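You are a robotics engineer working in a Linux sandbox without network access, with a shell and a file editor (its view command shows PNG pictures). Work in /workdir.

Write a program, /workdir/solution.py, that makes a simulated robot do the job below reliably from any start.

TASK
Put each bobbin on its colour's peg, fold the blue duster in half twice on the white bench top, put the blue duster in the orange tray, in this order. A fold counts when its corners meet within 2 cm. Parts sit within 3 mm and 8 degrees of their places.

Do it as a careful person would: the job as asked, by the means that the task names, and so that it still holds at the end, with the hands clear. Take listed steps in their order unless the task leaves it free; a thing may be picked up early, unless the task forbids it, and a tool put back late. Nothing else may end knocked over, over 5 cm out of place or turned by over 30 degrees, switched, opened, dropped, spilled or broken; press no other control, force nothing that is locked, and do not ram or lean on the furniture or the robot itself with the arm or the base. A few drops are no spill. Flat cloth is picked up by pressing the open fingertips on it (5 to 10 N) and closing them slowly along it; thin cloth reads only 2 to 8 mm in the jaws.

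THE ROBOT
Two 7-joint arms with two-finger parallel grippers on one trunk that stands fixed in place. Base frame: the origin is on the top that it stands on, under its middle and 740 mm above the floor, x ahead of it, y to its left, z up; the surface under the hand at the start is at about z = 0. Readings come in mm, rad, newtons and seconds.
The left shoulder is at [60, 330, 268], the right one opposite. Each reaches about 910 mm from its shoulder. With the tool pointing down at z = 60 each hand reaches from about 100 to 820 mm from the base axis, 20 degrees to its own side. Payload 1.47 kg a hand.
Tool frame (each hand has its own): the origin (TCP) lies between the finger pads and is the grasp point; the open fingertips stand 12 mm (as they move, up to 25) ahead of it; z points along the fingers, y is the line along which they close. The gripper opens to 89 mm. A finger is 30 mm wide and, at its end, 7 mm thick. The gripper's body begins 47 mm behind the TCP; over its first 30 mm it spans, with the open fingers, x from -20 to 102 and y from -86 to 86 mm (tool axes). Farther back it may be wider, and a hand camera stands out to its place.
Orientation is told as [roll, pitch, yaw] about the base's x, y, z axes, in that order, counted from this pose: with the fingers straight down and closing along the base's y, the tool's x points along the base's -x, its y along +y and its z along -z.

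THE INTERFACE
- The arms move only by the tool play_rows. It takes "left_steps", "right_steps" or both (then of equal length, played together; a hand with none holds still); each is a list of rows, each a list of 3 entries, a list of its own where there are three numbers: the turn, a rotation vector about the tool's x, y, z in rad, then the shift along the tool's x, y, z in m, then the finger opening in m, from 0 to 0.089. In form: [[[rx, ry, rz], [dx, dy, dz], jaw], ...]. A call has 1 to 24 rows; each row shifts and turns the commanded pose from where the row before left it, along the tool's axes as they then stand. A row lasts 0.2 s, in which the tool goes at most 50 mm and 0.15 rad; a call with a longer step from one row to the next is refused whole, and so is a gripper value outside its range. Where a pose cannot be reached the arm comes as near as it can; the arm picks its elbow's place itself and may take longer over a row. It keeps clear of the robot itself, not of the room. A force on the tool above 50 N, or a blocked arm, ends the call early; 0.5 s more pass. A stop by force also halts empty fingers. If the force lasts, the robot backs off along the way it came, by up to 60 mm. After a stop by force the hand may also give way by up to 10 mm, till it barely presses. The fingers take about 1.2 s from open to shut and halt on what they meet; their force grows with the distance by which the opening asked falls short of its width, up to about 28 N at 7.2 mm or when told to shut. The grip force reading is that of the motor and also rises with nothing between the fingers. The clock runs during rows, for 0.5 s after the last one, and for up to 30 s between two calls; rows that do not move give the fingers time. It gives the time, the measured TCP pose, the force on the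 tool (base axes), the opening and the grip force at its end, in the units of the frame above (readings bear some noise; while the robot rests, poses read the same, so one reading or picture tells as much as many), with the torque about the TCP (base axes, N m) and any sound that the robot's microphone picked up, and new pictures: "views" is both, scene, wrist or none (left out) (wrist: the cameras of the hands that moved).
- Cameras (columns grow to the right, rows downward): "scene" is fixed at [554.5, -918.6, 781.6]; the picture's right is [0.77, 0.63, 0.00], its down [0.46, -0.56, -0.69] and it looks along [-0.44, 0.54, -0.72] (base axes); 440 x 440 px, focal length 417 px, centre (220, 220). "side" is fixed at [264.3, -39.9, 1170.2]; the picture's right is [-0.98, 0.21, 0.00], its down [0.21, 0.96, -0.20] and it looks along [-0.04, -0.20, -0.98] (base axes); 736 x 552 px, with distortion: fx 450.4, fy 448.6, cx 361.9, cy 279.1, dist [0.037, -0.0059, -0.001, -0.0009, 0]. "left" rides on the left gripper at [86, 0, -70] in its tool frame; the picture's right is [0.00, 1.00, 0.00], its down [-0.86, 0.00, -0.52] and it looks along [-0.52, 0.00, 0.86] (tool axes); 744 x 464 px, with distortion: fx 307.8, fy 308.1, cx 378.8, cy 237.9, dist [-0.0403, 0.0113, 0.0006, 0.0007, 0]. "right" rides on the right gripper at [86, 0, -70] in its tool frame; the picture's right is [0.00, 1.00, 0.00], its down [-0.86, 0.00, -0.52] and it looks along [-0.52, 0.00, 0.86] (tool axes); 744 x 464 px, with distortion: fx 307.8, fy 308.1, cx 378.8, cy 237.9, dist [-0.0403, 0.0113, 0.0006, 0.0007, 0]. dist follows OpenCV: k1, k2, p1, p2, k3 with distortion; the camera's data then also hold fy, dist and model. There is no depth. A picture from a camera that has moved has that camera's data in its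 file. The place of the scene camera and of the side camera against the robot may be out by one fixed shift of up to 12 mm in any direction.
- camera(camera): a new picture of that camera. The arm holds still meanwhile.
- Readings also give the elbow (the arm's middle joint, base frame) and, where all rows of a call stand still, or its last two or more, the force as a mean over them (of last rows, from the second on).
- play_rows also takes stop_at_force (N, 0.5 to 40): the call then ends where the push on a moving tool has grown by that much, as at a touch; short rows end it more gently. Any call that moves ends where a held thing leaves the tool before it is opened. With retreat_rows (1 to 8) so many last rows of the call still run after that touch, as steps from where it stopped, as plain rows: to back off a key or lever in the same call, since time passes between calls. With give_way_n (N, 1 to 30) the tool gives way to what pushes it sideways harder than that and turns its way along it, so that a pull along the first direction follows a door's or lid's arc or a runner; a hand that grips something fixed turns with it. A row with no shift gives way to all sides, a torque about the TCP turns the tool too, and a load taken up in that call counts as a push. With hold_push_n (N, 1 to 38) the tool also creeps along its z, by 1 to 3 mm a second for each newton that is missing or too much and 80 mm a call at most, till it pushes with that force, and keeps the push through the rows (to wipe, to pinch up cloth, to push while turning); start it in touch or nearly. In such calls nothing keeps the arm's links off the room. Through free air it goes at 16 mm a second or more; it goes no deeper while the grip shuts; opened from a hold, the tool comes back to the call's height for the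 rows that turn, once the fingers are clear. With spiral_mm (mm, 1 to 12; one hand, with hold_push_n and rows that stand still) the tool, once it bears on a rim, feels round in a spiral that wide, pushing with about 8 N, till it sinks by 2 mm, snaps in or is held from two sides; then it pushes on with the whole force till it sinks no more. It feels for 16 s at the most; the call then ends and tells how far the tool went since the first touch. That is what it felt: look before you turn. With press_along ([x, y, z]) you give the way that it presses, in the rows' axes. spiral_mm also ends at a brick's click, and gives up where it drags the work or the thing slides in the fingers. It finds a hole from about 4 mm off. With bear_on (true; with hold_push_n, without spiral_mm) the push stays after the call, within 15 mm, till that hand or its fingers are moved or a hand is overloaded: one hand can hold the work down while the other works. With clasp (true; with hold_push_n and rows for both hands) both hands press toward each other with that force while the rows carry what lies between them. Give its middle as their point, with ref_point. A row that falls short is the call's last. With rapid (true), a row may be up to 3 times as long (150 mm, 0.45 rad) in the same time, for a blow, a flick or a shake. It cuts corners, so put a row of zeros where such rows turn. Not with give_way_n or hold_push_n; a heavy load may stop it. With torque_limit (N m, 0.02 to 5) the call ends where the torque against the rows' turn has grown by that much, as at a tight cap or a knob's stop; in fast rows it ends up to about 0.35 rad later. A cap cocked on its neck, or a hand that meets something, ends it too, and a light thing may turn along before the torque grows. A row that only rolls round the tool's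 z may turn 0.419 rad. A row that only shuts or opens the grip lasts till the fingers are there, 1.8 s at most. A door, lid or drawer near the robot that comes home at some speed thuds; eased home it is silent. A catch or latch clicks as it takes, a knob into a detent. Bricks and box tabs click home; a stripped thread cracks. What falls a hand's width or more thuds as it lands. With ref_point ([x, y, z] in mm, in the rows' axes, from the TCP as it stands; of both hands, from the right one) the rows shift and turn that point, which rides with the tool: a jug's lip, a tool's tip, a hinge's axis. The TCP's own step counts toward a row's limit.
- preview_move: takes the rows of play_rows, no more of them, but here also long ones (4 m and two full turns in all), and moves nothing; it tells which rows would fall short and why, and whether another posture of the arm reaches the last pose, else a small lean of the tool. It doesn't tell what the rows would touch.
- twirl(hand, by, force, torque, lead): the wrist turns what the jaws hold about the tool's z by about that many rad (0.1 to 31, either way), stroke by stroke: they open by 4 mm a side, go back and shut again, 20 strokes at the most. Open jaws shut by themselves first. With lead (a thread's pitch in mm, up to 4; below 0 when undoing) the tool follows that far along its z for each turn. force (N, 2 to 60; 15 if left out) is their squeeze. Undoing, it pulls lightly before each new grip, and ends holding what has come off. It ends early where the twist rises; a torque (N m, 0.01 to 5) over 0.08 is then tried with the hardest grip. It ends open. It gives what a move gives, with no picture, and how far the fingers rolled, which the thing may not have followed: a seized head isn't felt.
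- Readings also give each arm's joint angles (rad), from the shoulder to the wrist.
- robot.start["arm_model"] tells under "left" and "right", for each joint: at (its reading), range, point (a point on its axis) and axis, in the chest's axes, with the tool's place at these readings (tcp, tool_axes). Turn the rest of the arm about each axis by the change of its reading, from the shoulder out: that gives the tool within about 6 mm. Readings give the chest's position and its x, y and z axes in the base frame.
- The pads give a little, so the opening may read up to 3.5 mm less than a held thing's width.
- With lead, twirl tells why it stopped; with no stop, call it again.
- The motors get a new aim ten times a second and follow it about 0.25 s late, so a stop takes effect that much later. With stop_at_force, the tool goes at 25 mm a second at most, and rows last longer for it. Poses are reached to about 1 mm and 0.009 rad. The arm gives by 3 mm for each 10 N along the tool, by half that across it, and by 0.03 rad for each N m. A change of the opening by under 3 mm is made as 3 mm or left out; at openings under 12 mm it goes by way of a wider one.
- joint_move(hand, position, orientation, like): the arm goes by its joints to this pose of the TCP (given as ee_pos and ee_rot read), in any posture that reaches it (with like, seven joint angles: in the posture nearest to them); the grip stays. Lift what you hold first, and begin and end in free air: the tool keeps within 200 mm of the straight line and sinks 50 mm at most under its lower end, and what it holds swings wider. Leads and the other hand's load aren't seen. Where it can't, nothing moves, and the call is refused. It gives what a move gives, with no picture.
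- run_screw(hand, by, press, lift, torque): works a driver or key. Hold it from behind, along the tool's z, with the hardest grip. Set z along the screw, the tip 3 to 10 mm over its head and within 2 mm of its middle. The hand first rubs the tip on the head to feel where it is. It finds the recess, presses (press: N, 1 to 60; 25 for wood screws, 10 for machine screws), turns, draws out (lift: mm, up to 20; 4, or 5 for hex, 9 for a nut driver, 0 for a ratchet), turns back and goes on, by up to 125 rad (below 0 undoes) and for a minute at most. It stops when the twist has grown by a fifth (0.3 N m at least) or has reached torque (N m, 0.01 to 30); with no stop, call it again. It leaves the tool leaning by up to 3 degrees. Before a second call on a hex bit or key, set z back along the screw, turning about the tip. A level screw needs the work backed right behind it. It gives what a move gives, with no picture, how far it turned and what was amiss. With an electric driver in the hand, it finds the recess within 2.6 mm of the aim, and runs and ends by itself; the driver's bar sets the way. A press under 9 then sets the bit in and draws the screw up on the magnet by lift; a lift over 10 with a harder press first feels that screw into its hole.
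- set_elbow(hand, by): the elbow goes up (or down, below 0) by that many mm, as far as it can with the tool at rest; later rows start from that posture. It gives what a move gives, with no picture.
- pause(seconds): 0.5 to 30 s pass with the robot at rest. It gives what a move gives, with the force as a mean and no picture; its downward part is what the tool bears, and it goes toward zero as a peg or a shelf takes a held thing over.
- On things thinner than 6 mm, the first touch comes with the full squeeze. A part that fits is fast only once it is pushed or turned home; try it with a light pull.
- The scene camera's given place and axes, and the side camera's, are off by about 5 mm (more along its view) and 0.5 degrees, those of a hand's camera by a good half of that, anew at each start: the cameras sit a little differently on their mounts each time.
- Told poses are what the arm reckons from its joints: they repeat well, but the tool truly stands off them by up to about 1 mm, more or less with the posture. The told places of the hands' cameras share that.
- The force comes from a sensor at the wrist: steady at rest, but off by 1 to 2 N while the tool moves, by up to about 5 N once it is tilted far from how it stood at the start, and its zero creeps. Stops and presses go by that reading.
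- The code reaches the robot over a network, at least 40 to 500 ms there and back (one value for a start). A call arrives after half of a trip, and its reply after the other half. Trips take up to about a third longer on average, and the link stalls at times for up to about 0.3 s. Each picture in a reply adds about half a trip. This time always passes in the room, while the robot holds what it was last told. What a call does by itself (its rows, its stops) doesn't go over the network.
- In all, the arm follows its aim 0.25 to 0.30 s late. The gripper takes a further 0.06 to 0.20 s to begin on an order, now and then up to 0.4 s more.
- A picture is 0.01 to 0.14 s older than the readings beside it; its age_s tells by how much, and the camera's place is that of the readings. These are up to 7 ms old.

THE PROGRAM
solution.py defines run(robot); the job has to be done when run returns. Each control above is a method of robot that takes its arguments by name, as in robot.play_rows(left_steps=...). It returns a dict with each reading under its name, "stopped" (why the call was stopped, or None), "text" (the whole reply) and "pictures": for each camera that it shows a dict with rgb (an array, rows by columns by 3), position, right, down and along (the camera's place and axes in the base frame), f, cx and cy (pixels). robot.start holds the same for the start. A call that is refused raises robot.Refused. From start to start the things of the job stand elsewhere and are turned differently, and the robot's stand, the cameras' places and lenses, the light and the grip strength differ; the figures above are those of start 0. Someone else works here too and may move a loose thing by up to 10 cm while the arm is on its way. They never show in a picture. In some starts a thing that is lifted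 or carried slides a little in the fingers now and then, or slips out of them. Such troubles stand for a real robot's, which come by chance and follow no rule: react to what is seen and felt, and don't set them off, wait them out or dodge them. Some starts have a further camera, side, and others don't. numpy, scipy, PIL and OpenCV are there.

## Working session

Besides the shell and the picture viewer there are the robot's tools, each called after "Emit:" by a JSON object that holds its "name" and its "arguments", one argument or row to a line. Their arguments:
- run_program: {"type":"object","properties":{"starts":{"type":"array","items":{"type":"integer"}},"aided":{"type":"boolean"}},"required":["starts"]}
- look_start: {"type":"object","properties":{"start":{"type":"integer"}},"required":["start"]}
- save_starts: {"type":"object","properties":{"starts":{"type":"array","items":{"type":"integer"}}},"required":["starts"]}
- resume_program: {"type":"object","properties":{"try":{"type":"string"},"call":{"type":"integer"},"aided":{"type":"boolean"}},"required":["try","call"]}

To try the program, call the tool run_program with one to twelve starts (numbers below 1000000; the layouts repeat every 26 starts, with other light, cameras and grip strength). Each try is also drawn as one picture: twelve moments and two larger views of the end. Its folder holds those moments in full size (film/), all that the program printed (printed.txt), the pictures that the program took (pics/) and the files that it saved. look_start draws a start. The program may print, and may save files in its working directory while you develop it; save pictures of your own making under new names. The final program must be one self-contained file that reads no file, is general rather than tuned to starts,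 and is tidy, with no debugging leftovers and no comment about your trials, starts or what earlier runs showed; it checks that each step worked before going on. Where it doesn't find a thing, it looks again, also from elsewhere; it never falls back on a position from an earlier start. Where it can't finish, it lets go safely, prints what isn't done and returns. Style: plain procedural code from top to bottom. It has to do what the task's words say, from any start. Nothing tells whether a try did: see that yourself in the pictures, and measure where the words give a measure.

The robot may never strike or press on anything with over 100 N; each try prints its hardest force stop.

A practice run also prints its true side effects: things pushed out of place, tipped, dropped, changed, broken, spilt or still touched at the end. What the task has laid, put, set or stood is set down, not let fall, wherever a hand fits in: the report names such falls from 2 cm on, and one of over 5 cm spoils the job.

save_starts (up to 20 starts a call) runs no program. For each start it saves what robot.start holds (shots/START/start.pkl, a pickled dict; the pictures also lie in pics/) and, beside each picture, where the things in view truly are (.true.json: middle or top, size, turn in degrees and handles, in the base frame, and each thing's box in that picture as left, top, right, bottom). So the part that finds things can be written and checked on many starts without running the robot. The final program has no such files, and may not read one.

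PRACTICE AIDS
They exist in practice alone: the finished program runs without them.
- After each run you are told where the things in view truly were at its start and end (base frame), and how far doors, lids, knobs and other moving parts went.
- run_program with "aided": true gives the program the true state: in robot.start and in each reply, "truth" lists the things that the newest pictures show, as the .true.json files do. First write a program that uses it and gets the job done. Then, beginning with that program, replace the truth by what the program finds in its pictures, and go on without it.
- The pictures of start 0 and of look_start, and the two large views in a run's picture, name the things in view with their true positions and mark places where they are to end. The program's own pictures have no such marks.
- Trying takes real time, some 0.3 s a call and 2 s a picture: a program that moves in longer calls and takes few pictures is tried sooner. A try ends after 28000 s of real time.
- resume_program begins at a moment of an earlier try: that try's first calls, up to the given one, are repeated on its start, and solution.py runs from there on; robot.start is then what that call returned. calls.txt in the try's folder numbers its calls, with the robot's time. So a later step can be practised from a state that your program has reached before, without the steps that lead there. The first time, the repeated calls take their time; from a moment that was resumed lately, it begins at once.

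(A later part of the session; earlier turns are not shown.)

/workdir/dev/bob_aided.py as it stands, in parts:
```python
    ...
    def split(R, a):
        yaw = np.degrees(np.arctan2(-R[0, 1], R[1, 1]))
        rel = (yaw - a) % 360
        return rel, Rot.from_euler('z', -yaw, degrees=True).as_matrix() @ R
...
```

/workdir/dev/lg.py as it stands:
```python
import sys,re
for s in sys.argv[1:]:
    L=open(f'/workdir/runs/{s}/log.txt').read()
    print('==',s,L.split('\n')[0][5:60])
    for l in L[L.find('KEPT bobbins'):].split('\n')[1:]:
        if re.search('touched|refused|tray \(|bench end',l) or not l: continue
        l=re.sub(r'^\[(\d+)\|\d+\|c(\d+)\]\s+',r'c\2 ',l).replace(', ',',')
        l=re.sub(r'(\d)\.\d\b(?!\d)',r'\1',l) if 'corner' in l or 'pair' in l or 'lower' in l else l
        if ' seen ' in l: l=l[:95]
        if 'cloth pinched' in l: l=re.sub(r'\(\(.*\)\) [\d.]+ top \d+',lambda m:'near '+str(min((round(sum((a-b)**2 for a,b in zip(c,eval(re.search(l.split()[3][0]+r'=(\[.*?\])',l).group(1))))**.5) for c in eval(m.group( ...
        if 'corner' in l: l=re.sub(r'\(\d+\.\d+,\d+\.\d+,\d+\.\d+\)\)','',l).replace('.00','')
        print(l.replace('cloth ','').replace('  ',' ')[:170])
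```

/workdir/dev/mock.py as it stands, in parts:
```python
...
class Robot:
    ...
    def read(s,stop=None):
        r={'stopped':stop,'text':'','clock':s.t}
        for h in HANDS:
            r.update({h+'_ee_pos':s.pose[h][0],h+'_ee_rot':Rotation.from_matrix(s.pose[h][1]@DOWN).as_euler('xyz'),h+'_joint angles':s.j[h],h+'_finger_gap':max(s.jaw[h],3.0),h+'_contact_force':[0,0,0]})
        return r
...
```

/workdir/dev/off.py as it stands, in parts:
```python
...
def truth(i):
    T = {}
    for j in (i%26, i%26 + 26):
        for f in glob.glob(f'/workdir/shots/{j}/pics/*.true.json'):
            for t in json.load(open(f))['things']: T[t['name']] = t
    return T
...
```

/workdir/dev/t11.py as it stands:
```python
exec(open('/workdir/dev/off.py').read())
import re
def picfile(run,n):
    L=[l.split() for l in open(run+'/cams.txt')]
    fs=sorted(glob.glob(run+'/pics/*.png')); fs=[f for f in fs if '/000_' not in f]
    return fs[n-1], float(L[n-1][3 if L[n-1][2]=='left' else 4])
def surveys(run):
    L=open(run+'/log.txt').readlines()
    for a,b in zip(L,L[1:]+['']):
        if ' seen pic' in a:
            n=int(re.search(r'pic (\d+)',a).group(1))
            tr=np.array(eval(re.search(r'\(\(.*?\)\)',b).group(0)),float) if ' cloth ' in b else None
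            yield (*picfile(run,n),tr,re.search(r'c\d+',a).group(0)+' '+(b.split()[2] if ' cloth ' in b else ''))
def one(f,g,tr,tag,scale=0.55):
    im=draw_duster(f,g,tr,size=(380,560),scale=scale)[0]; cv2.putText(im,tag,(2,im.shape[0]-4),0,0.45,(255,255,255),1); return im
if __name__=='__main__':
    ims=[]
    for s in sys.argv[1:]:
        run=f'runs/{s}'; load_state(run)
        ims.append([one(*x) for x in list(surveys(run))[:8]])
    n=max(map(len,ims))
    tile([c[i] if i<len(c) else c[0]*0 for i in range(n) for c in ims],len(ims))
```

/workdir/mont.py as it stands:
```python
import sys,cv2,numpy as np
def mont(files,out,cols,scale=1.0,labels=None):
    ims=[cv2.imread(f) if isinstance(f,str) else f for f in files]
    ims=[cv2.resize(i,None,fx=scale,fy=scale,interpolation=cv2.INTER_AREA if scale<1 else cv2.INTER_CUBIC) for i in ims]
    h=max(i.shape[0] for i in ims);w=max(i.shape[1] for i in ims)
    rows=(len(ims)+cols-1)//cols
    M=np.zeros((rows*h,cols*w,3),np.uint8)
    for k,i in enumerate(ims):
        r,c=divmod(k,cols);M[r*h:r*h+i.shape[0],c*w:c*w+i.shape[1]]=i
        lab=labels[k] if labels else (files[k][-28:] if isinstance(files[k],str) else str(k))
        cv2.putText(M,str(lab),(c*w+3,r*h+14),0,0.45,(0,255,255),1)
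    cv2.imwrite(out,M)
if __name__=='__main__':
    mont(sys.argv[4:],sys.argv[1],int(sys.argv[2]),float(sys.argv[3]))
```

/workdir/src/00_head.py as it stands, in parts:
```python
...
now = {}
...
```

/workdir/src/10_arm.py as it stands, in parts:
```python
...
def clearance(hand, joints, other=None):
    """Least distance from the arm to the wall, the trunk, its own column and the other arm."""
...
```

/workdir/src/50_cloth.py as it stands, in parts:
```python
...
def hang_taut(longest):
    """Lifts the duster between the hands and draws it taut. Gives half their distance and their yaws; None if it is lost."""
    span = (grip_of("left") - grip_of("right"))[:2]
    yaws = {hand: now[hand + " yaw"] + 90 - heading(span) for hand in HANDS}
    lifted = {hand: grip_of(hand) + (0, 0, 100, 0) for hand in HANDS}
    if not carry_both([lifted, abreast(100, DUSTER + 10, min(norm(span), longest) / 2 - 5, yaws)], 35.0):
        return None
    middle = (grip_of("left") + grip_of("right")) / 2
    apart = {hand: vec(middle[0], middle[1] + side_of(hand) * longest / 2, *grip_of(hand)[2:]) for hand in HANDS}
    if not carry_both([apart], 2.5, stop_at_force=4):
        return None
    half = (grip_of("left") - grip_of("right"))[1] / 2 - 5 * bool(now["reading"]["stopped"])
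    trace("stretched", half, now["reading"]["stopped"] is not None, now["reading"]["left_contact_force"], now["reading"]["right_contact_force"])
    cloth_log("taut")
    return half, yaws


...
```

View /workdir/v/a.png

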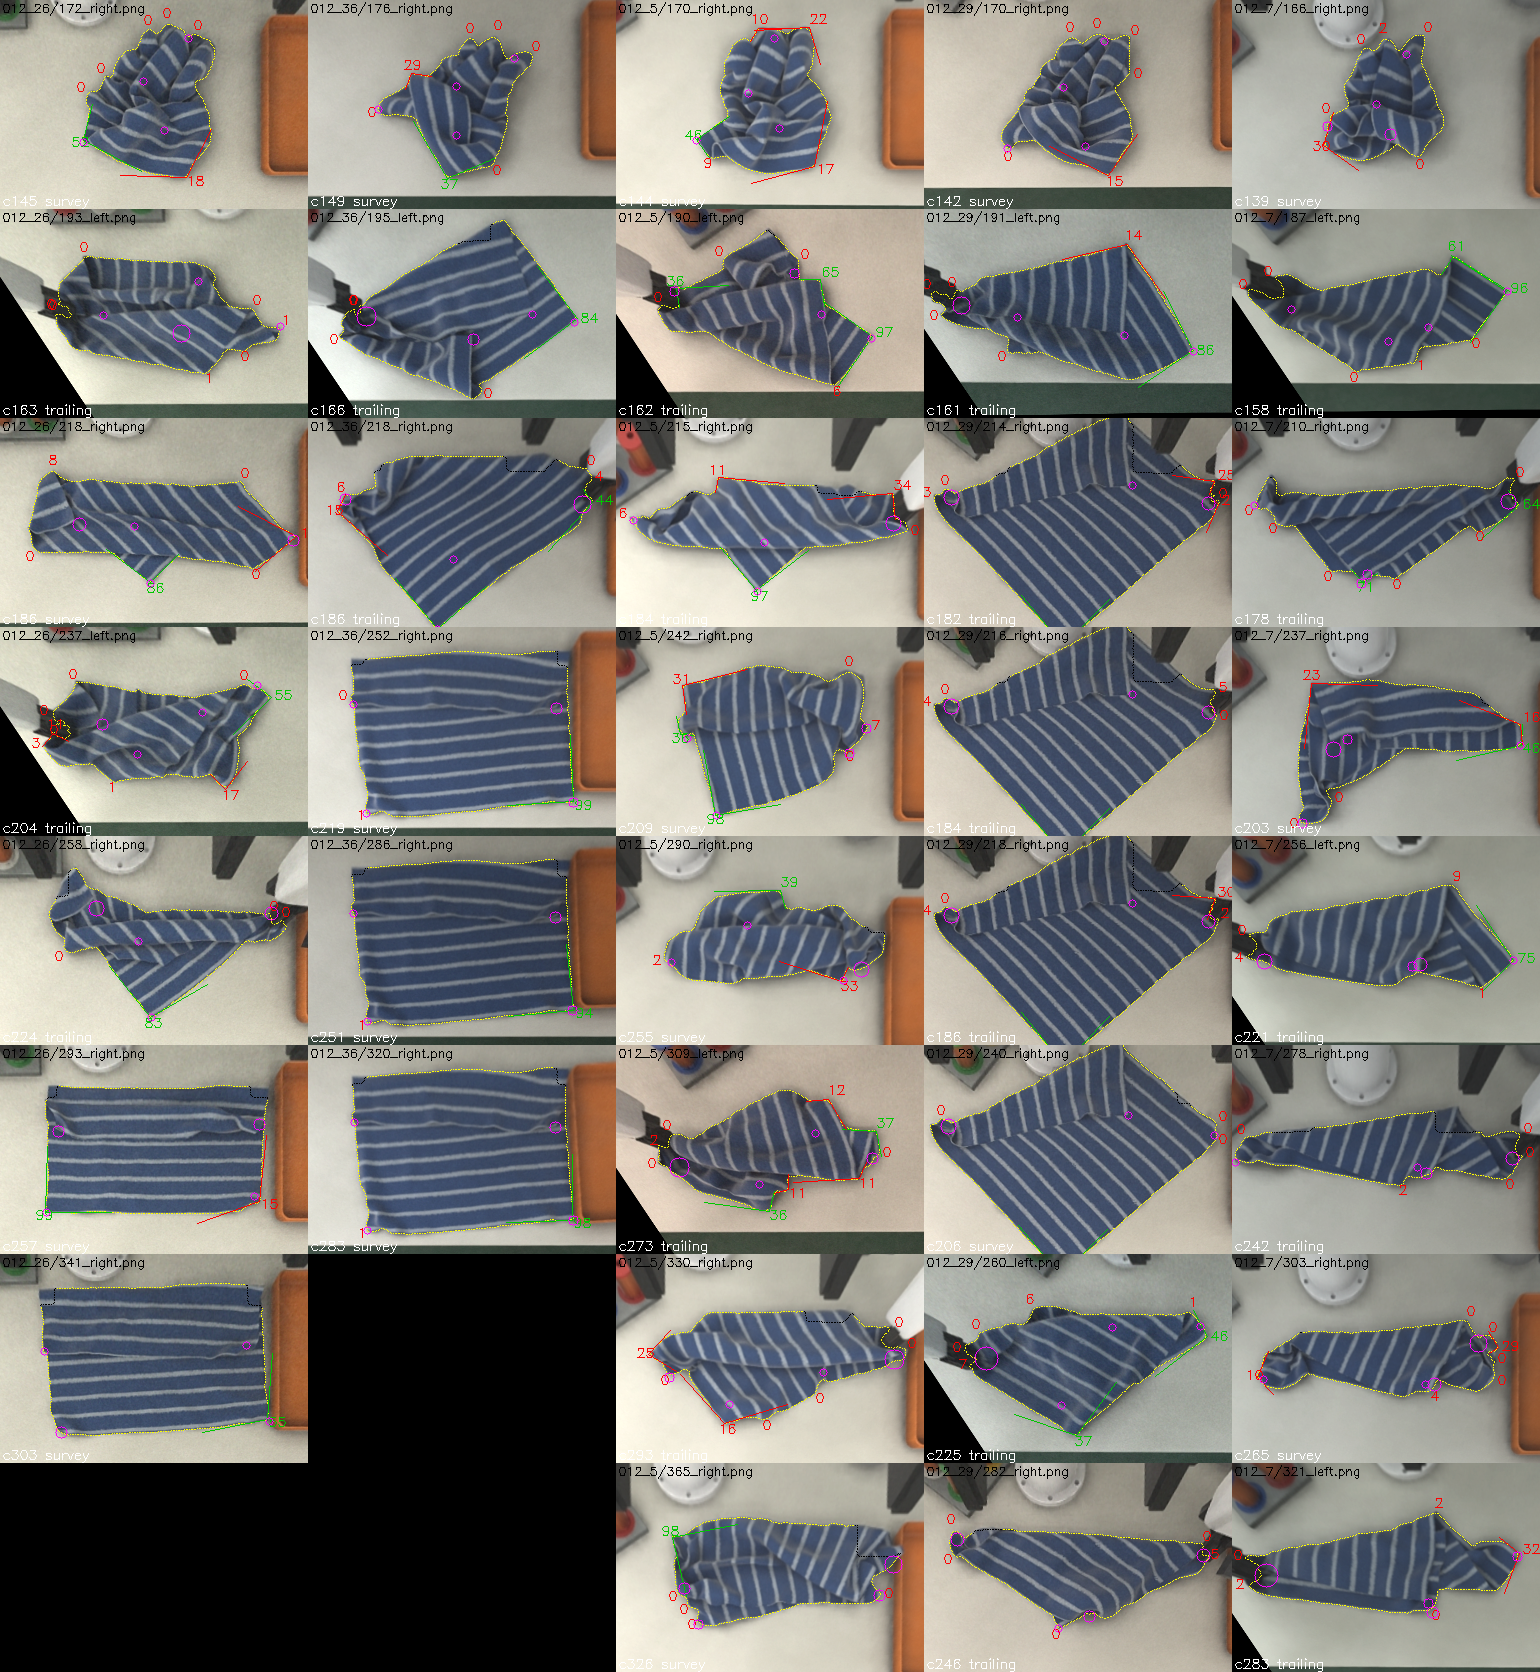

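```bash
cd /workdir; python3 dev/t11.py 012_start34 012_start12 012_start37 012_start41 012_start23 012_start50; python3 -W ignore dev/lg.py 012_start34 012_start12 012_start37 012_start41 012_start23 012_start50 012_start7 012_start29 | grep -E "==|pinched|stretched|STOPPED|pair" | sed -E 's/ l=\[.*r=.*\// /; s/ [lr]=.*\// /; s/ (True|False) \(.*/ \1/; s/pinched //; s/\(\(.*//; s/STOPPED.*(blocked|left the tool|force).*/STOP \1/; s/stretched/S/; s/ near / /' | sed -E 's/^c[0-9]+ (left|right|S)/\1/' | tr '\n' ';' | sed 's/==/\n==/g' | cut -c1-700
```

```text
== 012_start34 {'square': True, 'low': 10.0, 'jaw2': 80.0, 'depth2': 3;right 19 3.6;left 19 3.6;S 217.96 True;right 13 12.4;S 144.67 True;right 42 3.1;left 26 3.1;S 204.76 True;STOP blocked;right 30 3.1;left 28 3.1;S 214.94 True;right 16 12.0;S 129.91 True;right 68 4.8;
== 012_start12 {'square': True, 'low': 10.0, 'jaw2': 80.0, 'depth2': 3;right 3 4.1;left 7 4.1;S 237.91 False;right 16 12.5;S 169.69 False;right 24 2.4;left 39 2.4;S 208.13 True;STOP blocked;c267 pair 2.41 ;left 45 2.9;right 5 2.4;S 69.88 True;STOP force;
== 012_start37 {'square': True, 'low': 5.0, 'jaw2': 60.0, 'depth2': 22;right 21 3.4;left 2 3.4;S 226.11 True;right 58 1.5;S 169.77 False;right 17 2.3;left 50 2.3;S 216.06 True;right 15 12.5;S 108.69 True;c276 pair 3.04 ;left 50 4.9;right 21 3.0;S 131.49 True;c310 pair 2.97 ;left 44 4.9;right 20 11.0;S 106.54 True;
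== 012_start41 {'square': True, 'low': 5.0, 'jaw2': 60.0, 'depth2': 22;right 19 2.3;left 6 2.3;S 237.72 False;right 16 12.4;S 169.82 False;right 13 10.7;left 39 11.5;S 228.17 True;right 10 12.4;S 169.76 False;right 10 2.3;left 31 2.3;S 237.87 False;right 13 2.7;S 150.58 True;right 55 3.6;left 28 3.1;S 200.47 True;right 13 3.1;S 141.78 True;
== 012_start23 {'square': True, 'low': 5.0, 'jaw2': 60.0, 'depth2': 22;right 48 3.5;left 4 3.5;S 202.52 True;right 26 2.0;S 116.89 True;right 17 12.5;left 27 12.5;S 237.08 False;right 2 2.5;S 159.61 True;right 42 3.2;left 16 3.2;S 217.89 True;right 34 2.5;S 170.15 False;
== 012_start50 {'square': False, 'low': 5.0, 'jaw2': 60.0, 'depth2': 2;right 14 3.2;left 4 3.2;S 237.97 False;right 3 1.9;S 170.24 False;right 6 2.4;right 2 2.4;left 2 2.4;S 237.66 False;right 1 2.4;S 170.42 False;
== 012_start7 {'square': True, 'low': 5.0, 'jaw2': 80.0, 'depth2': 30;right 29 5.2;left 4 4.5;S 223.08 True;right 10 13.6;S 156.79 True;right 16 2.4;left 3 2.4;S 237.80 False;right 5 2.1;S 170.10 False;right 27 2.4;left 13 2.4;S 238.40 False;right 12 5.2;S 154.09 True;right 4 2.4;
== 012_start29 {'square': True, 'low': 10.0, 'jaw2': 80.0, 'depth2': 3;right 16 4.0;left 2 3.6;S 238.52 False;right 35 4.0;left 7 4.0;S 228.77 True;right 2 3.6;S 150.52 True;right 7 4.4;left 37 3.2;S 238.46 False;right 25 2.8;S 169.76 False;right 58 3.2;left 18 3.2;S 193.15 True;
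```

View /workdir/v/a.png

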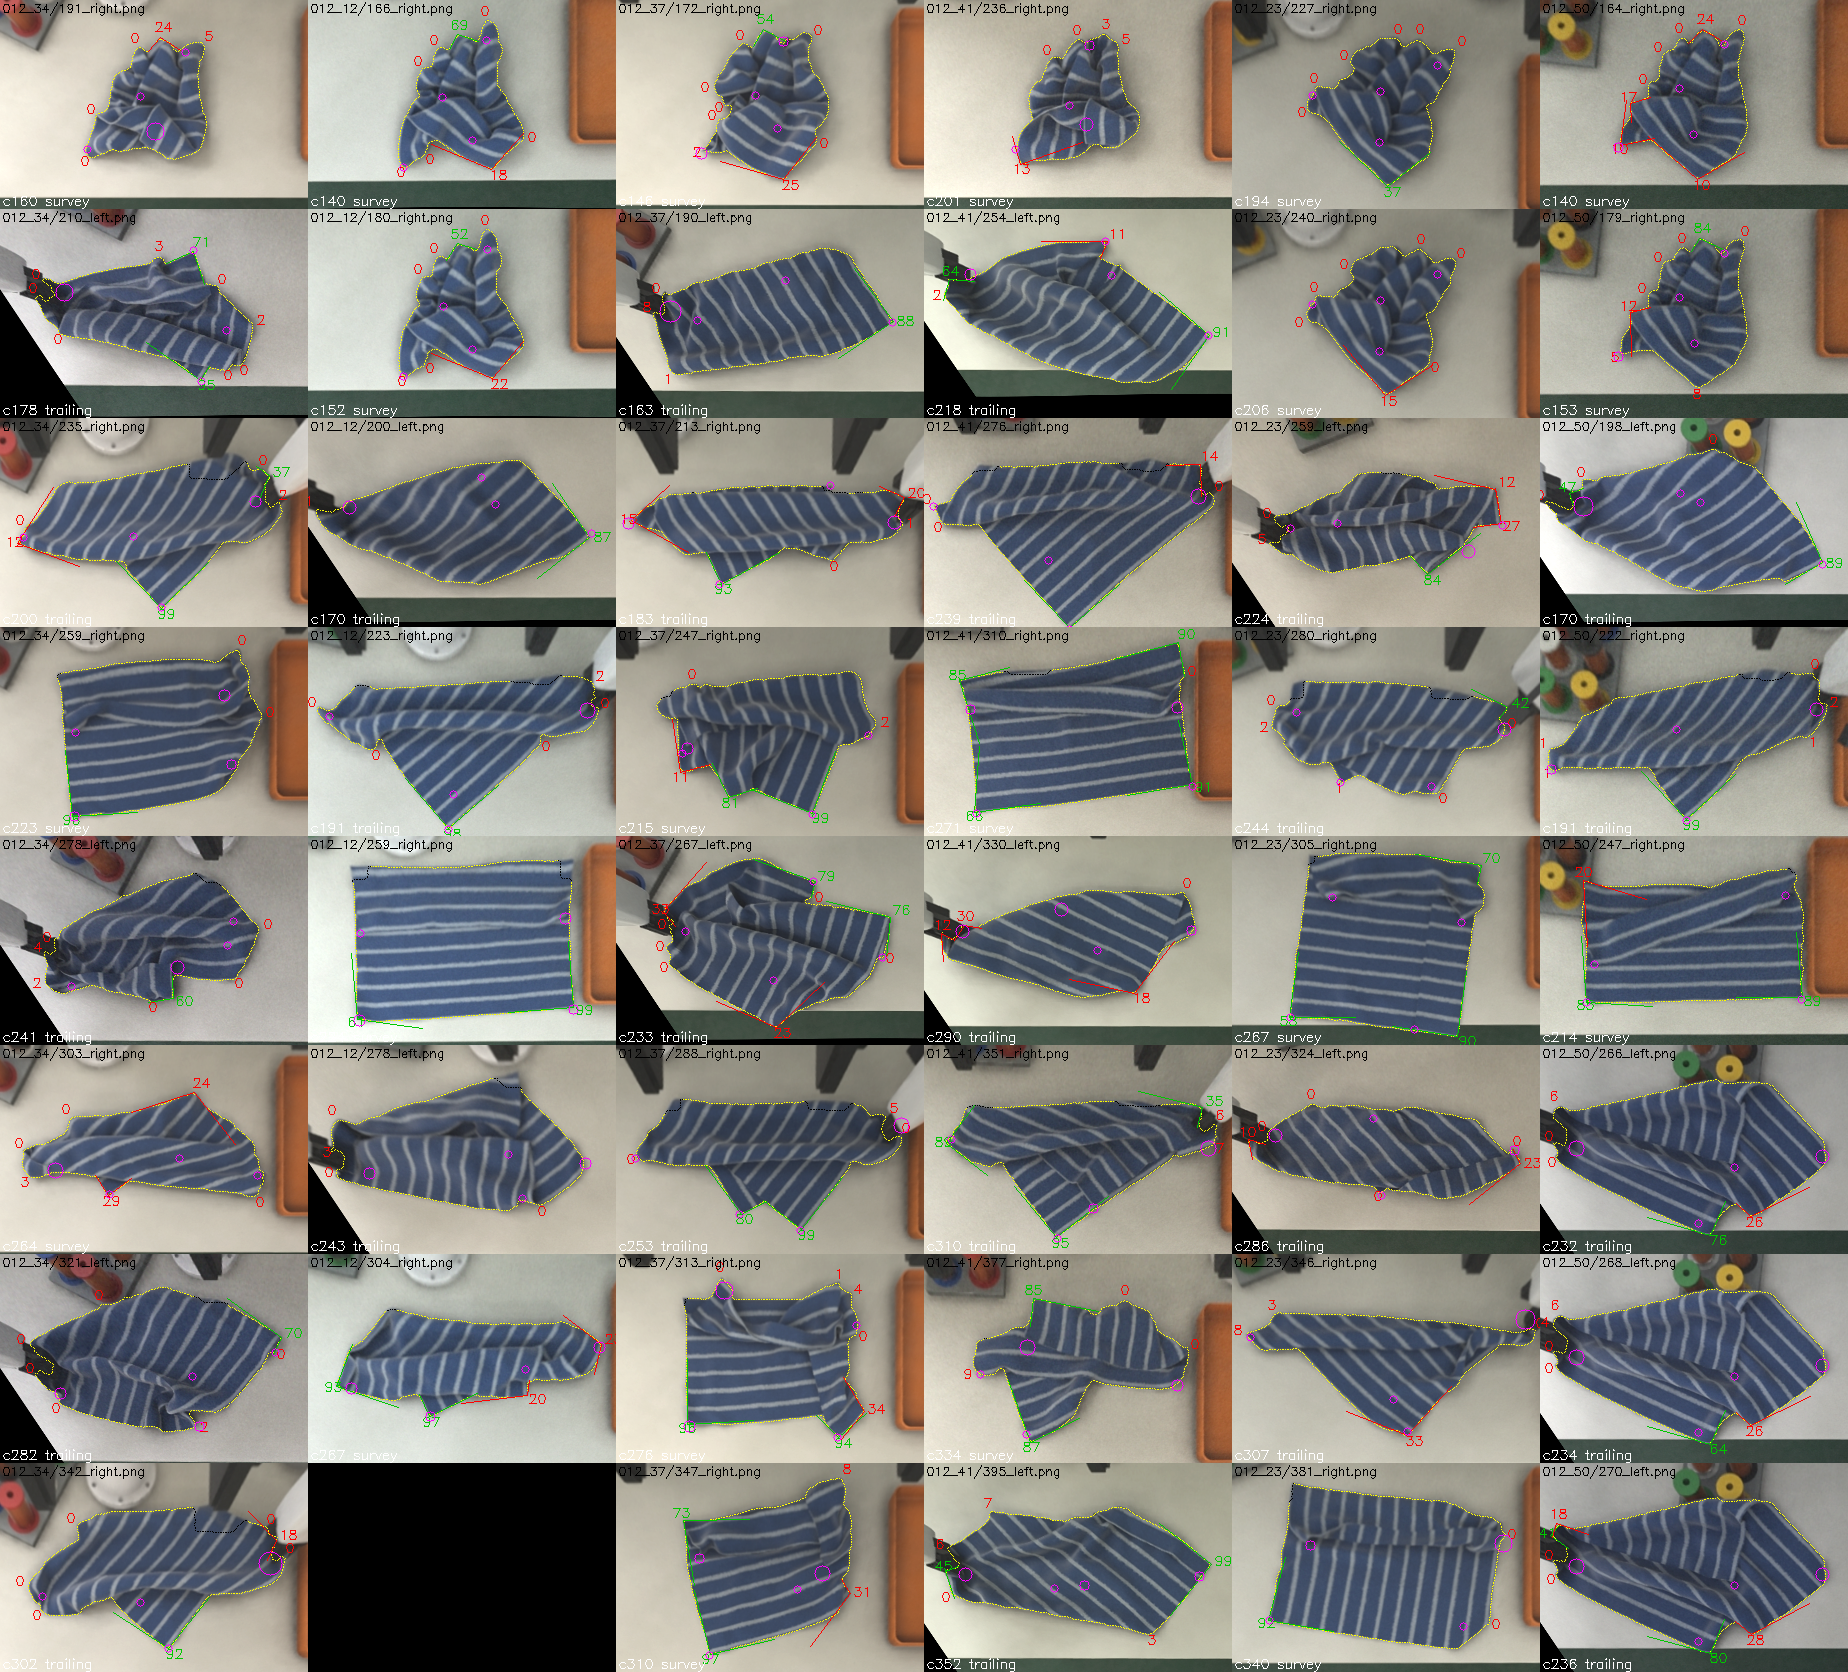

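```bash
cd /workdir; cat > dev/st.py <<'E'
exec(open('/workdir/dev/off.py').read())
import re
for f in sorted(glob.glob(f'runs/{sys.argv[1]}_start*/log.txt')):
    for l in open(f):
        if 'STOPPED' in l and 'it sank' not in l:
            t=[np.array(eval(x)) for x in re.findall(r'\(([-0-9., ]+)\)',l)][-6:]
            h='left' if 'left hand' in l else 'right'; k=0 if h=='left' else 3
            now['front']=truth(int(f.split('start')[1].split('/')[0]))['white bench top']['top'][0]+340
            why='slip' if 'left the tool' in l else l.split('hand): ')[1][:45]
            print(f.split('/')[1][9:],l.split(']')[0],l.split()[2],h,why,t[k].round(),*((t[k+1],t[k+2],'clear %.0f'%clearance(h,t[k+2])) if why!='slip' else ()))
E
python3 dev/st.py 012; grep -v "holder \[\|survey\|refused\|take " runs/012_start21/log.txt | cut -c1-120 | sed -n '/yellow \[/,$p' | grep -i -A6 "bobbin yellow" | head -24
```

```text
12 [438|1456|c258 play_rows right the arm was blocked (forearm on something out [ 206. -476.  112.] [0.6 2.1 0.2] [-0.42 -0.93 -0.46  3.05 -0.43  1.02 -0.61] clear -12
12 [531|1831|c298 play_rows right the force on the tool passed its limit at 50  [ 221. -291.   89.] [-0.1  0.1 -0.1] [ 0.59 -0.63 -0.46  2.96 -0.22  1.12  2.57] clear 66
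21 [72|167|c42 play_rows right slip [  63. -468.   92.]
21 [149|266|c92 play_rows right slip [  53. -517.  118.]
21 [230|422|c164 play_rows right slip [ 176. -588.   53.]
23 [128|216|c86 joint_move right slip [  21. -568.  122.]
23 [231|382|c158 joint_move right slip [ 205. -586.  152.]
26 [297|829|c177 play_rows right the arm was blocked (forearm on something out [ 232. -478.  140.] [-0.4  1.6 -0.5] [ 0.04 -1.07 -0.76  2.91 -0.69  1.24 -0.22] clear -34
26 [491|1624|c267 play_rows left slip [342. -57.  25.]
34 [81|148|c48 play_rows right slip [ 229. -408.   53.]
34 [468|1613|c255 play_rows right the arm was blocked (forearm on something out [ 246. -471.  146.] [ 0.1  1.5 -0.2] [ 0.14 -1.06 -0.79  2.88 -0.7   1.25  0.08] clear -26
36 [345|1117|c229 play_rows left slip [446. 132.  64.]
36 [438|1270|c292 play_rows left slip [447. 128.  53.]
41 [108|198|c71 play_rows right the arm was blocked (upper arm on something o [ 192. -225.  103.] [ 0.8  0.3 -1.4] [ 0.22 -0.86  0.27  3.05  0.41  1.18  0.5 ] clear -40
41 [109|200|c72 joint_move right slip [ 290. -136.  186.]
[26|68|c17] bobbin yellow [ 386.4 -553.7    0. ] pitch -15
[43|89|c25] skim [ 386.5 -552.    52.9] [ 207.6 -571.7   52.9] 174.27
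[47|97|c27] lifted 39.90
[50|105|c32]    truth over peg (64.00, -488.00, 73.00) 0 peg [  64. -473.] H (20.00, -535.00, 24.00) 27.00
[51|106|c33] lowered [ 0.3 -0.2 47.8] (0.20, 1.40, -2.20)
[68|137|c34] spiral [ 4.7  0.1 46.9]
[71|145|c40]    truth over peg (63.00, -484.00, 73.00) 13 peg [  63.7 -473.1] H (20.00, -535.00, 24.00) 27.00
```

```bash
cd /workdir && ls && wc -l src/* dev/* && cat src/00_head.py src/10_arm.py
```

```text
build.py
dev
mont.py
ov.py
overview.txt
pics
runs
shots
sl.py
solution.py
src
start0
v
    84 src/00_head.py
   227 src/10_arm.py
   307 src/20_see.py
   400 src/30_bobbins.py
   107 src/40_cloth_see.py
   451 src/50_cloth.py
    23 src/90_main.py
    52 dev/bob_aided.py
    17 dev/e1.py
    17 dev/e2.py
    16 dev/e3.py
    16 dev/e4.py
    96 dev/e5.py
    92 dev/e6.py
    11 dev/e7.py
    11 dev/e8.py
    12 dev/kin0.py
    12 dev/lg.py
    72 dev/lib0.py
    70 dev/mock.py
    53 dev/off.py
    63 dev/prelude.py
    10 dev/st.py
    19 dev/t1.py
     7 dev/t10.py
    22 dev/t11.py
     5 dev/t12.py
    21 dev/t13.py
    14 dev/t14.py
    11 dev/t15.py
    16 dev/t2.py
    19 dev/t3.py
    22 dev/t4.py
    15 dev/t5.py
     8 dev/t6.py
     9 dev/t7.py
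    23 dev/t8.py
    13 dev/t9.py
    24 dev/vis0.py
  2467 total
"""Bobbins onto their pegs, then the duster is spread, folded twice and laid in the tray.

Lengths are in mm and angles in degrees, in the base frame, unless a name says otherwise.
"""
import itertools

import cv2
import numpy as np
from scipy import ndimage
from scipy.optimize import least_squares, linear_sum_assignment
from scipy.spatial.transform import Rotation

HANDS = ("left", "right")
DOWN = np.diag([-1.0, 1.0, -1.0])
UP = np.array([0.0, 0.0, 1.0])
OPEN = 89.0

COLOURS = ("red", "yellow", "green", "blue", "white", "black")
HUES = {"red": (0, 17), "copper": (-37, 14), "yellow": (-80, 17), "green": (-141, 22), "blue": (122, 24)}
BOBBIN_RADIUS, BOBBIN_HEIGHT, BORE_RADIUS, WINDING_RADIUS = 20.5, 46.0, 5.0, 18.0
PLATE_TOP, PEG_TOP, DISC_RADIUS = 10.0, 48.0, 28.0
PEG_GRID = np.array([(u, v) for v in (-34.0, 34.0) for u in (-68.0, 0.0, 68.0)])
PLATE_HALF = np.array([104.0, 70.0])
GRIP_HEIGHT, SKIM, HOVER = 43.0, 10.0, 118.0
BENCH_DEPTH = 680.0
MAP_CORNER, MAP_CELL = np.array([-250.0, -950.0]), 5.0
TRAY_HALF, TRAY_FLOOR, TRAY_RIM = 136.0, 4.0, 28.0
DUSTER = 365.0
FINGER_REACH, PINCH_JAW, PINCH_DEPTH = 25.0, 60.0, 22.0
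TUNE = {"square": False, "low": 7.0, "jaw2": 60.0, "depth2": 22.0, "arc": 140.0}

now = {}


class GiveUp(Exception):
    """A step cannot be finished."""


# ---------------------------------------------------------------- geometry

def vec(*values):
    return np.array(values, float)


def at(xy, z):
    return vec(xy[0], xy[1], z)


def norm(v):
    return float(np.linalg.norm(v))


def unit(v):
    return v / max(norm(v), 1e-9)


def heading(v):
    return float(np.degrees(np.arctan2(v[1], v[0])))


def toward(angle):
    return vec(np.cos(np.radians(angle)), np.sin(np.radians(angle)))


def across(v):
    return vec(-v[1], v[0])


def wrap(angle):
    return (angle + 180.0) % 360.0 - 180.0


def plane_turn(angle):
    return np.array([toward(angle), toward(angle + 90.0)]).T


def pointing(yaw, pitch=0.0, roll=0.0):
    """Tool axes; with a positive pitch the fingers lean toward the camera's side and lift it."""
    return Rotation.from_euler("xyz", [roll, pitch, yaw], degrees=True).as_matrix() @ DOWN


def turn_between(a, b):
    return Rotation.from_matrix(a.T @ b).as_rotvec()


# ---------------------------------------------------------------- arm model

def spin(axis, angle):
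    k = np.array([[0, -axis[2], axis[1]], [axis[2], 0, -axis[0]], [-axis[1], axis[0], 0]])
    return np.eye(3) + np.sin(angle) * k + (1 - np.cos(angle)) * (k @ k)


def read_arm_model(start):
    for hand in HANDS:
        told = start["arm_model"][hand]
        axes = np.array(told["axis"], float)
        now[hand + " arm"] = {
            "at": np.array(told["at"]), "range": np.array(told["range"]), "point": np.array(told["point"]),
            "axis": axes / np.linalg.norm(axes, axis=1, keepdims=True), "tcp": np.array(told["tcp"]),
            "tool": np.array(told["tool_axes"]).T, "chest": np.array(start["chest position"], float)}


def foot(hand):
    """Where the arm stands on the bench."""
    return now[hand + " arm"]["point"][0][:2]


def forward(hand, joints):
    """Tool place, tool axes, and each joint's point and axis."""
    arm = now[hand + " arm"]
    turn, shift, points, axes = np.eye(3), arm["chest"], [], []
    for axis, point, change in zip(arm["axis"], arm["point"], joints - arm["at"]):
        points.append(turn @ point + shift)
        axes.append(turn @ axis)
        step = spin(axis, change)
        shift = shift + turn @ (point - step @ point)
        turn = turn @ step
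    return turn @ arm["tcp"] + shift, turn @ arm["tool"], np.array(points), np.array(axes)


def inverse(hand, place, axes, seed):
    """Joint angles for a pose, with the elbow swung as in the seed; None if out of reach."""
    joints, free = np.array(seed, float), [0, 1, 3, 4, 5, 6]
    limits = now[hand + " arm"]["range"]
    for _ in range(25):
        tcp, tool, points, joint_axes = forward(hand, joints)
        sine = np.cross(tool.T, axes.T).sum(axis=0) / 2
        twist = sine if np.trace(tool.T @ axes) > 2 else tool @ turn_between(tool, axes)
        error = np.concatenate([(place - tcp) / 300, twist])
        if norm(error) < 1e-3:
            joints = (joints + np.pi) % (2 * np.pi) - np.pi
            inside = np.all(joints > limits[:, 0] + 0.02) and np.all(joints < limits[:, 1] - 0.02)
            return joints if inside else None
        jacobian = np.vstack([np.cross(joint_axes, tcp - points).T / 300, joint_axes.T])[:, free]
        step = jacobian.T @ np.linalg.solve(jacobian @ jacobian.T + 1e-3 * np.eye(6), error)
        joints[free] += step * min(1.0, 0.5 / np.abs(step).max())
    return None


HAND_BALLS = np.array([(0, 0, -115, 45), (0, 35, -70, 32), (0, -35, -70, 32), (86, 0, -82, 27), (50, 0, -115, 22),
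                       (0, 42, -35, 20), (0, -42, -35, 20), (0, 22, 5, 17), (0, -22, 5, 17)], float)


def arm_balls(hand, joints):
    """Balls (x, y, z, radius) round the arm; the last ones, from the wrist on, make up the hand."""
    tcp, tool, points, axes = forward(hand, joints)
    shoulder, upper, elbow, wrist, flange = points[[0, 2, 3, 4, 6]]
    links = [((shoulder + upper) / 2, 65), (upper, 58), (elbow + 55 * axes[3], 65), (elbow - 55 * axes[3], 65),
             (0.7 * elbow + 0.3 * wrist, 62), (0.35 * elbow + 0.65 * wrist, 62),
             (wrist, 62), (flange - 90 * tool[:, 2], 50), (flange - 20 * tool[:, 2], 46)]
    links = np.array([(*centre, radius) for centre, radius in links])
    return np.vstack([links, np.column_stack([HAND_BALLS[:, :3] @ tool.T + tcp, HAND_BALLS[:, 3]])])


TRUNK_BALLS = np.array([(0, 0, 30, 52), (35, 0, 105, 36), (-20, 0, 105, 36), (-75, 0, 115, 38), (-140, 0, 960, 110)]
                       + [(-(z - 100) / 6, 0, z, 22) for z in range(130, 900, 30)], float)


def gap_between(a, b):
    return float((np.linalg.norm(a[:, None, :3] - b[None, :, :3], axis=2) - a[:, None, 3] - b[None, :, 3]).min())


def clearance(hand, joints, other=None):
    """Least distance from the arm to the wall, the trunk, its own column and the other arm."""
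    balls = arm_balls(hand, joints)
    column = np.array([(*foot(hand), z, 50) for z in (20, 60, 100, 140, 180)] + [(*foot(hand), 260, 46)])
    gaps = [(balls[:, 0] - balls[:, 3]).min() - (now["front"] - BENCH_DEPTH) - 5,
            gap_between(balls, TRUNK_BALLS), gap_between(balls[6:], column), (balls[:12, 2] - balls[:12, 3]).min()]
    if other is not None:
        gaps.append(gap_between(balls, other))
    return min(gaps)


def other_hand(hand):
    return HANDS[hand == "left"]


def other_balls(hand):
    return arm_balls(other_hand(hand), joints_of(other_hand(hand)))


def posture(hand, place, axes, other=None, margin=8.0):
    """A clear elbow-up posture for a pose, or None."""
    sense = now[hand + " arm"]["axis"][0][2]
    azimuth = heading((place - 200 * axes[:, 2])[:2] - foot(hand))
    roll = wrap(sense * (azimuth + 180 - heading(-across(axes[:2, 1]))))
    joints = inverse(hand, place, axes, vec(sense * np.radians(azimuth), -0.2, 0.0, 2.2, 0.0, 1.1, np.radians(roll)))
    return joints if joints is not None and clearance(hand, joints, other) > margin else None


# ---------------------------------------------------------------- moving

def place_of(hand):
    return np.array(now["reading"][hand + "_ee_pos"], float)


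def axes_of(hand):
    return Rotation.from_euler("xyz", now["reading"][hand + "_ee_rot"]).as_matrix() @ DOWN


def joints_of(hand):
    return np.array(now["reading"][hand + "_joint angles"], float)


def gap_of(hand):
    return now["reading"][hand + "_finger_gap"]


def rows_along(hand, way, counts):
    """Rows through the way's (place, axes, opening) marks; None keeps a value."""
    place, axes, jaw, rows = place_of(hand), axes_of(hand), now[hand + " jaw"], []
    for (next_place, next_axes, next_jaw), count in zip(way, counts):
        shift = np.zeros(3) if next_place is None else (next_place - place) / count
        turn = np.zeros(3) if next_axes is None else turn_between(axes, next_axes) / count
        for opening in np.linspace(jaw, jaw if next_jaw is None else next_jaw, count + 1)[1:]:
            rows.append([turn.tolist(), (axes.T @ shift / 1000).tolist(), float(opening) / 1000])
            place, axes, jaw = place + shift, axes @ Rotation.from_rotvec(turn).as_matrix(), opening
    return rows


def row_counts(ways, step, least):
    counts = np.full(len(next(iter(ways.values()))), least)
    for hand, way in ways.items():
        place, axes = place_of(hand), axes_of(hand)
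        for i, (next_place, next_axes, _) in enumerate(way):
            next_place, next_axes = place if next_place is None else next_place, axes if next_axes is None else next_axes
            counts[i] = np.ceil(max(counts[i], norm(next_place - place) / step, norm(turn_between(axes, next_axes)) / 0.14))
            place, axes = next_place, next_axes
    return counts


def move(ways, step=45.0, least=1, **options):
    """Plays the hands' ways together. Returns why it was stopped, or None."""
    counts = row_counts(ways, step, least)
    rows = {hand: rows_along(hand, way, counts) for hand, way in ways.items()}
    for first in range(0, counts.sum(), 24):
        steps = {hand + "_steps": rows[hand][first:first + 24] for hand in rows}
        now["reading"] = now["robot"].play_rows(**steps, **options)
        for hand in rows:
            now[hand + " jaw"] = steps[hand + "_steps"][-1][2] * 1000
        if now["reading"]["stopped"]:
            break
    return now["reading"]["stopped"]


def go(hand, place=None, axes=None, jaw=None, **options):
    return move({hand: [(place, axes, jaw)]}, **options)


def reachable(hand, way):
    """Whether the way can be played from where the hand is, with the arm clear."""
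    joints = inverse(hand, *way[-1][:2], joints_of(hand))
    if joints is None or clearance(hand, joints) < 3:
        return False
    rows = rows_along(hand, way, [max(1, 20 // len(way))] * len(way))
    return "short" not in now["robot"].preview_move(**{hand + "_steps": rows})["text"]


def sweep_is_clear(hand, first, last, lowest):
    other = other_balls(hand)
    least = min(5.0, clearance(hand, first, other) - 2)
    for joints in np.linspace(first, last, int(np.abs(last - first).max() / 0.12) + 3)[1:-1]:
        if clearance(hand, joints, other) < least or forward(hand, joints)[0][2] < lowest:
            return False
    return True


def travel(hand, place, axes, goal=None, lowest=None):
    """Takes the hand through free air to a pose, by its joints. Returns whether it got there."""
    other = other_balls(hand)
    goal = posture(hand, place, axes, other) if goal is None else goal
    if goal is None:
        return False
    first = joints_of(hand)
    lowest = min(place[2], place_of(hand)[2]) - 8 if lowest is None else lowest
    ends = []
    for joints in (first, goal):
        tcp, tool = forward(hand, joints)[:2]
        radial = tcp[:2] - foot(hand)
        detours = [at(foot(hand) + unit(radial) * reach, max(tcp[2], lowest) + lift) + vec(ahead, 0, 0)
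                   for reach, lift, ahead in ((norm(radial), 70, 0), (360, 90, 0), (norm(radial), 70, 130), (330, 200, 100))]
        ends.append([q for q in (posture(hand, p, tool, other) for p in detours) if q is not None])
    routes = [[]] + [[q] for q in ends[0] + ends[1]] + [list(pair) for pair in itertools.product(*ends)]
    for route in routes:
        stations = [first] + route + [goal]
        if all(sweep_is_clear(hand, a, b, lowest) for a, b in zip(stations, stations[1:])):
            if all(sweep(hand, a, b) for a, b in zip(stations, stations[1:])):
                return go(hand, place, axes) is None if norm(place_of(hand) - place) > 4 else True
            if norm(joints_of(hand) - first) > 0.05:
                return False
    return False


def sweep(hand, first, last):
    """Turns the joints evenly from one posture to another; rows take over where that is refused."""
    span = np.abs(last - first)[:6].max()
    tcp, tool = forward(hand, last)[:2]
    if span < 1.1:
        try:
            now["reading"] = now["robot"].joint_move(
                hand=hand, position=tcp.tolist(), like=last.tolist(),
                orientation=Rotation.from_matrix(tool @ DOWN).as_euler("xyz").tolist())
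            trace("?sweep", now["reading"]["stopped"], tcp, np.round(joints_of(hand), 2).tolist())
            return not now["reading"]["stopped"]
        except now["robot"].Refused:
            trace("refused", hand, tcp, np.round(last, 2).tolist(), span)
            if span < 0.3:
                way = [(*forward(hand, joints)[:2], None) for joints in np.linspace(first, last, 4)[1:]]
                return reachable(hand, way) and not move({hand: way})
    middle = (first + last) / 2
    return sweep(hand, first, middle) and sweep(hand, middle, last)
```

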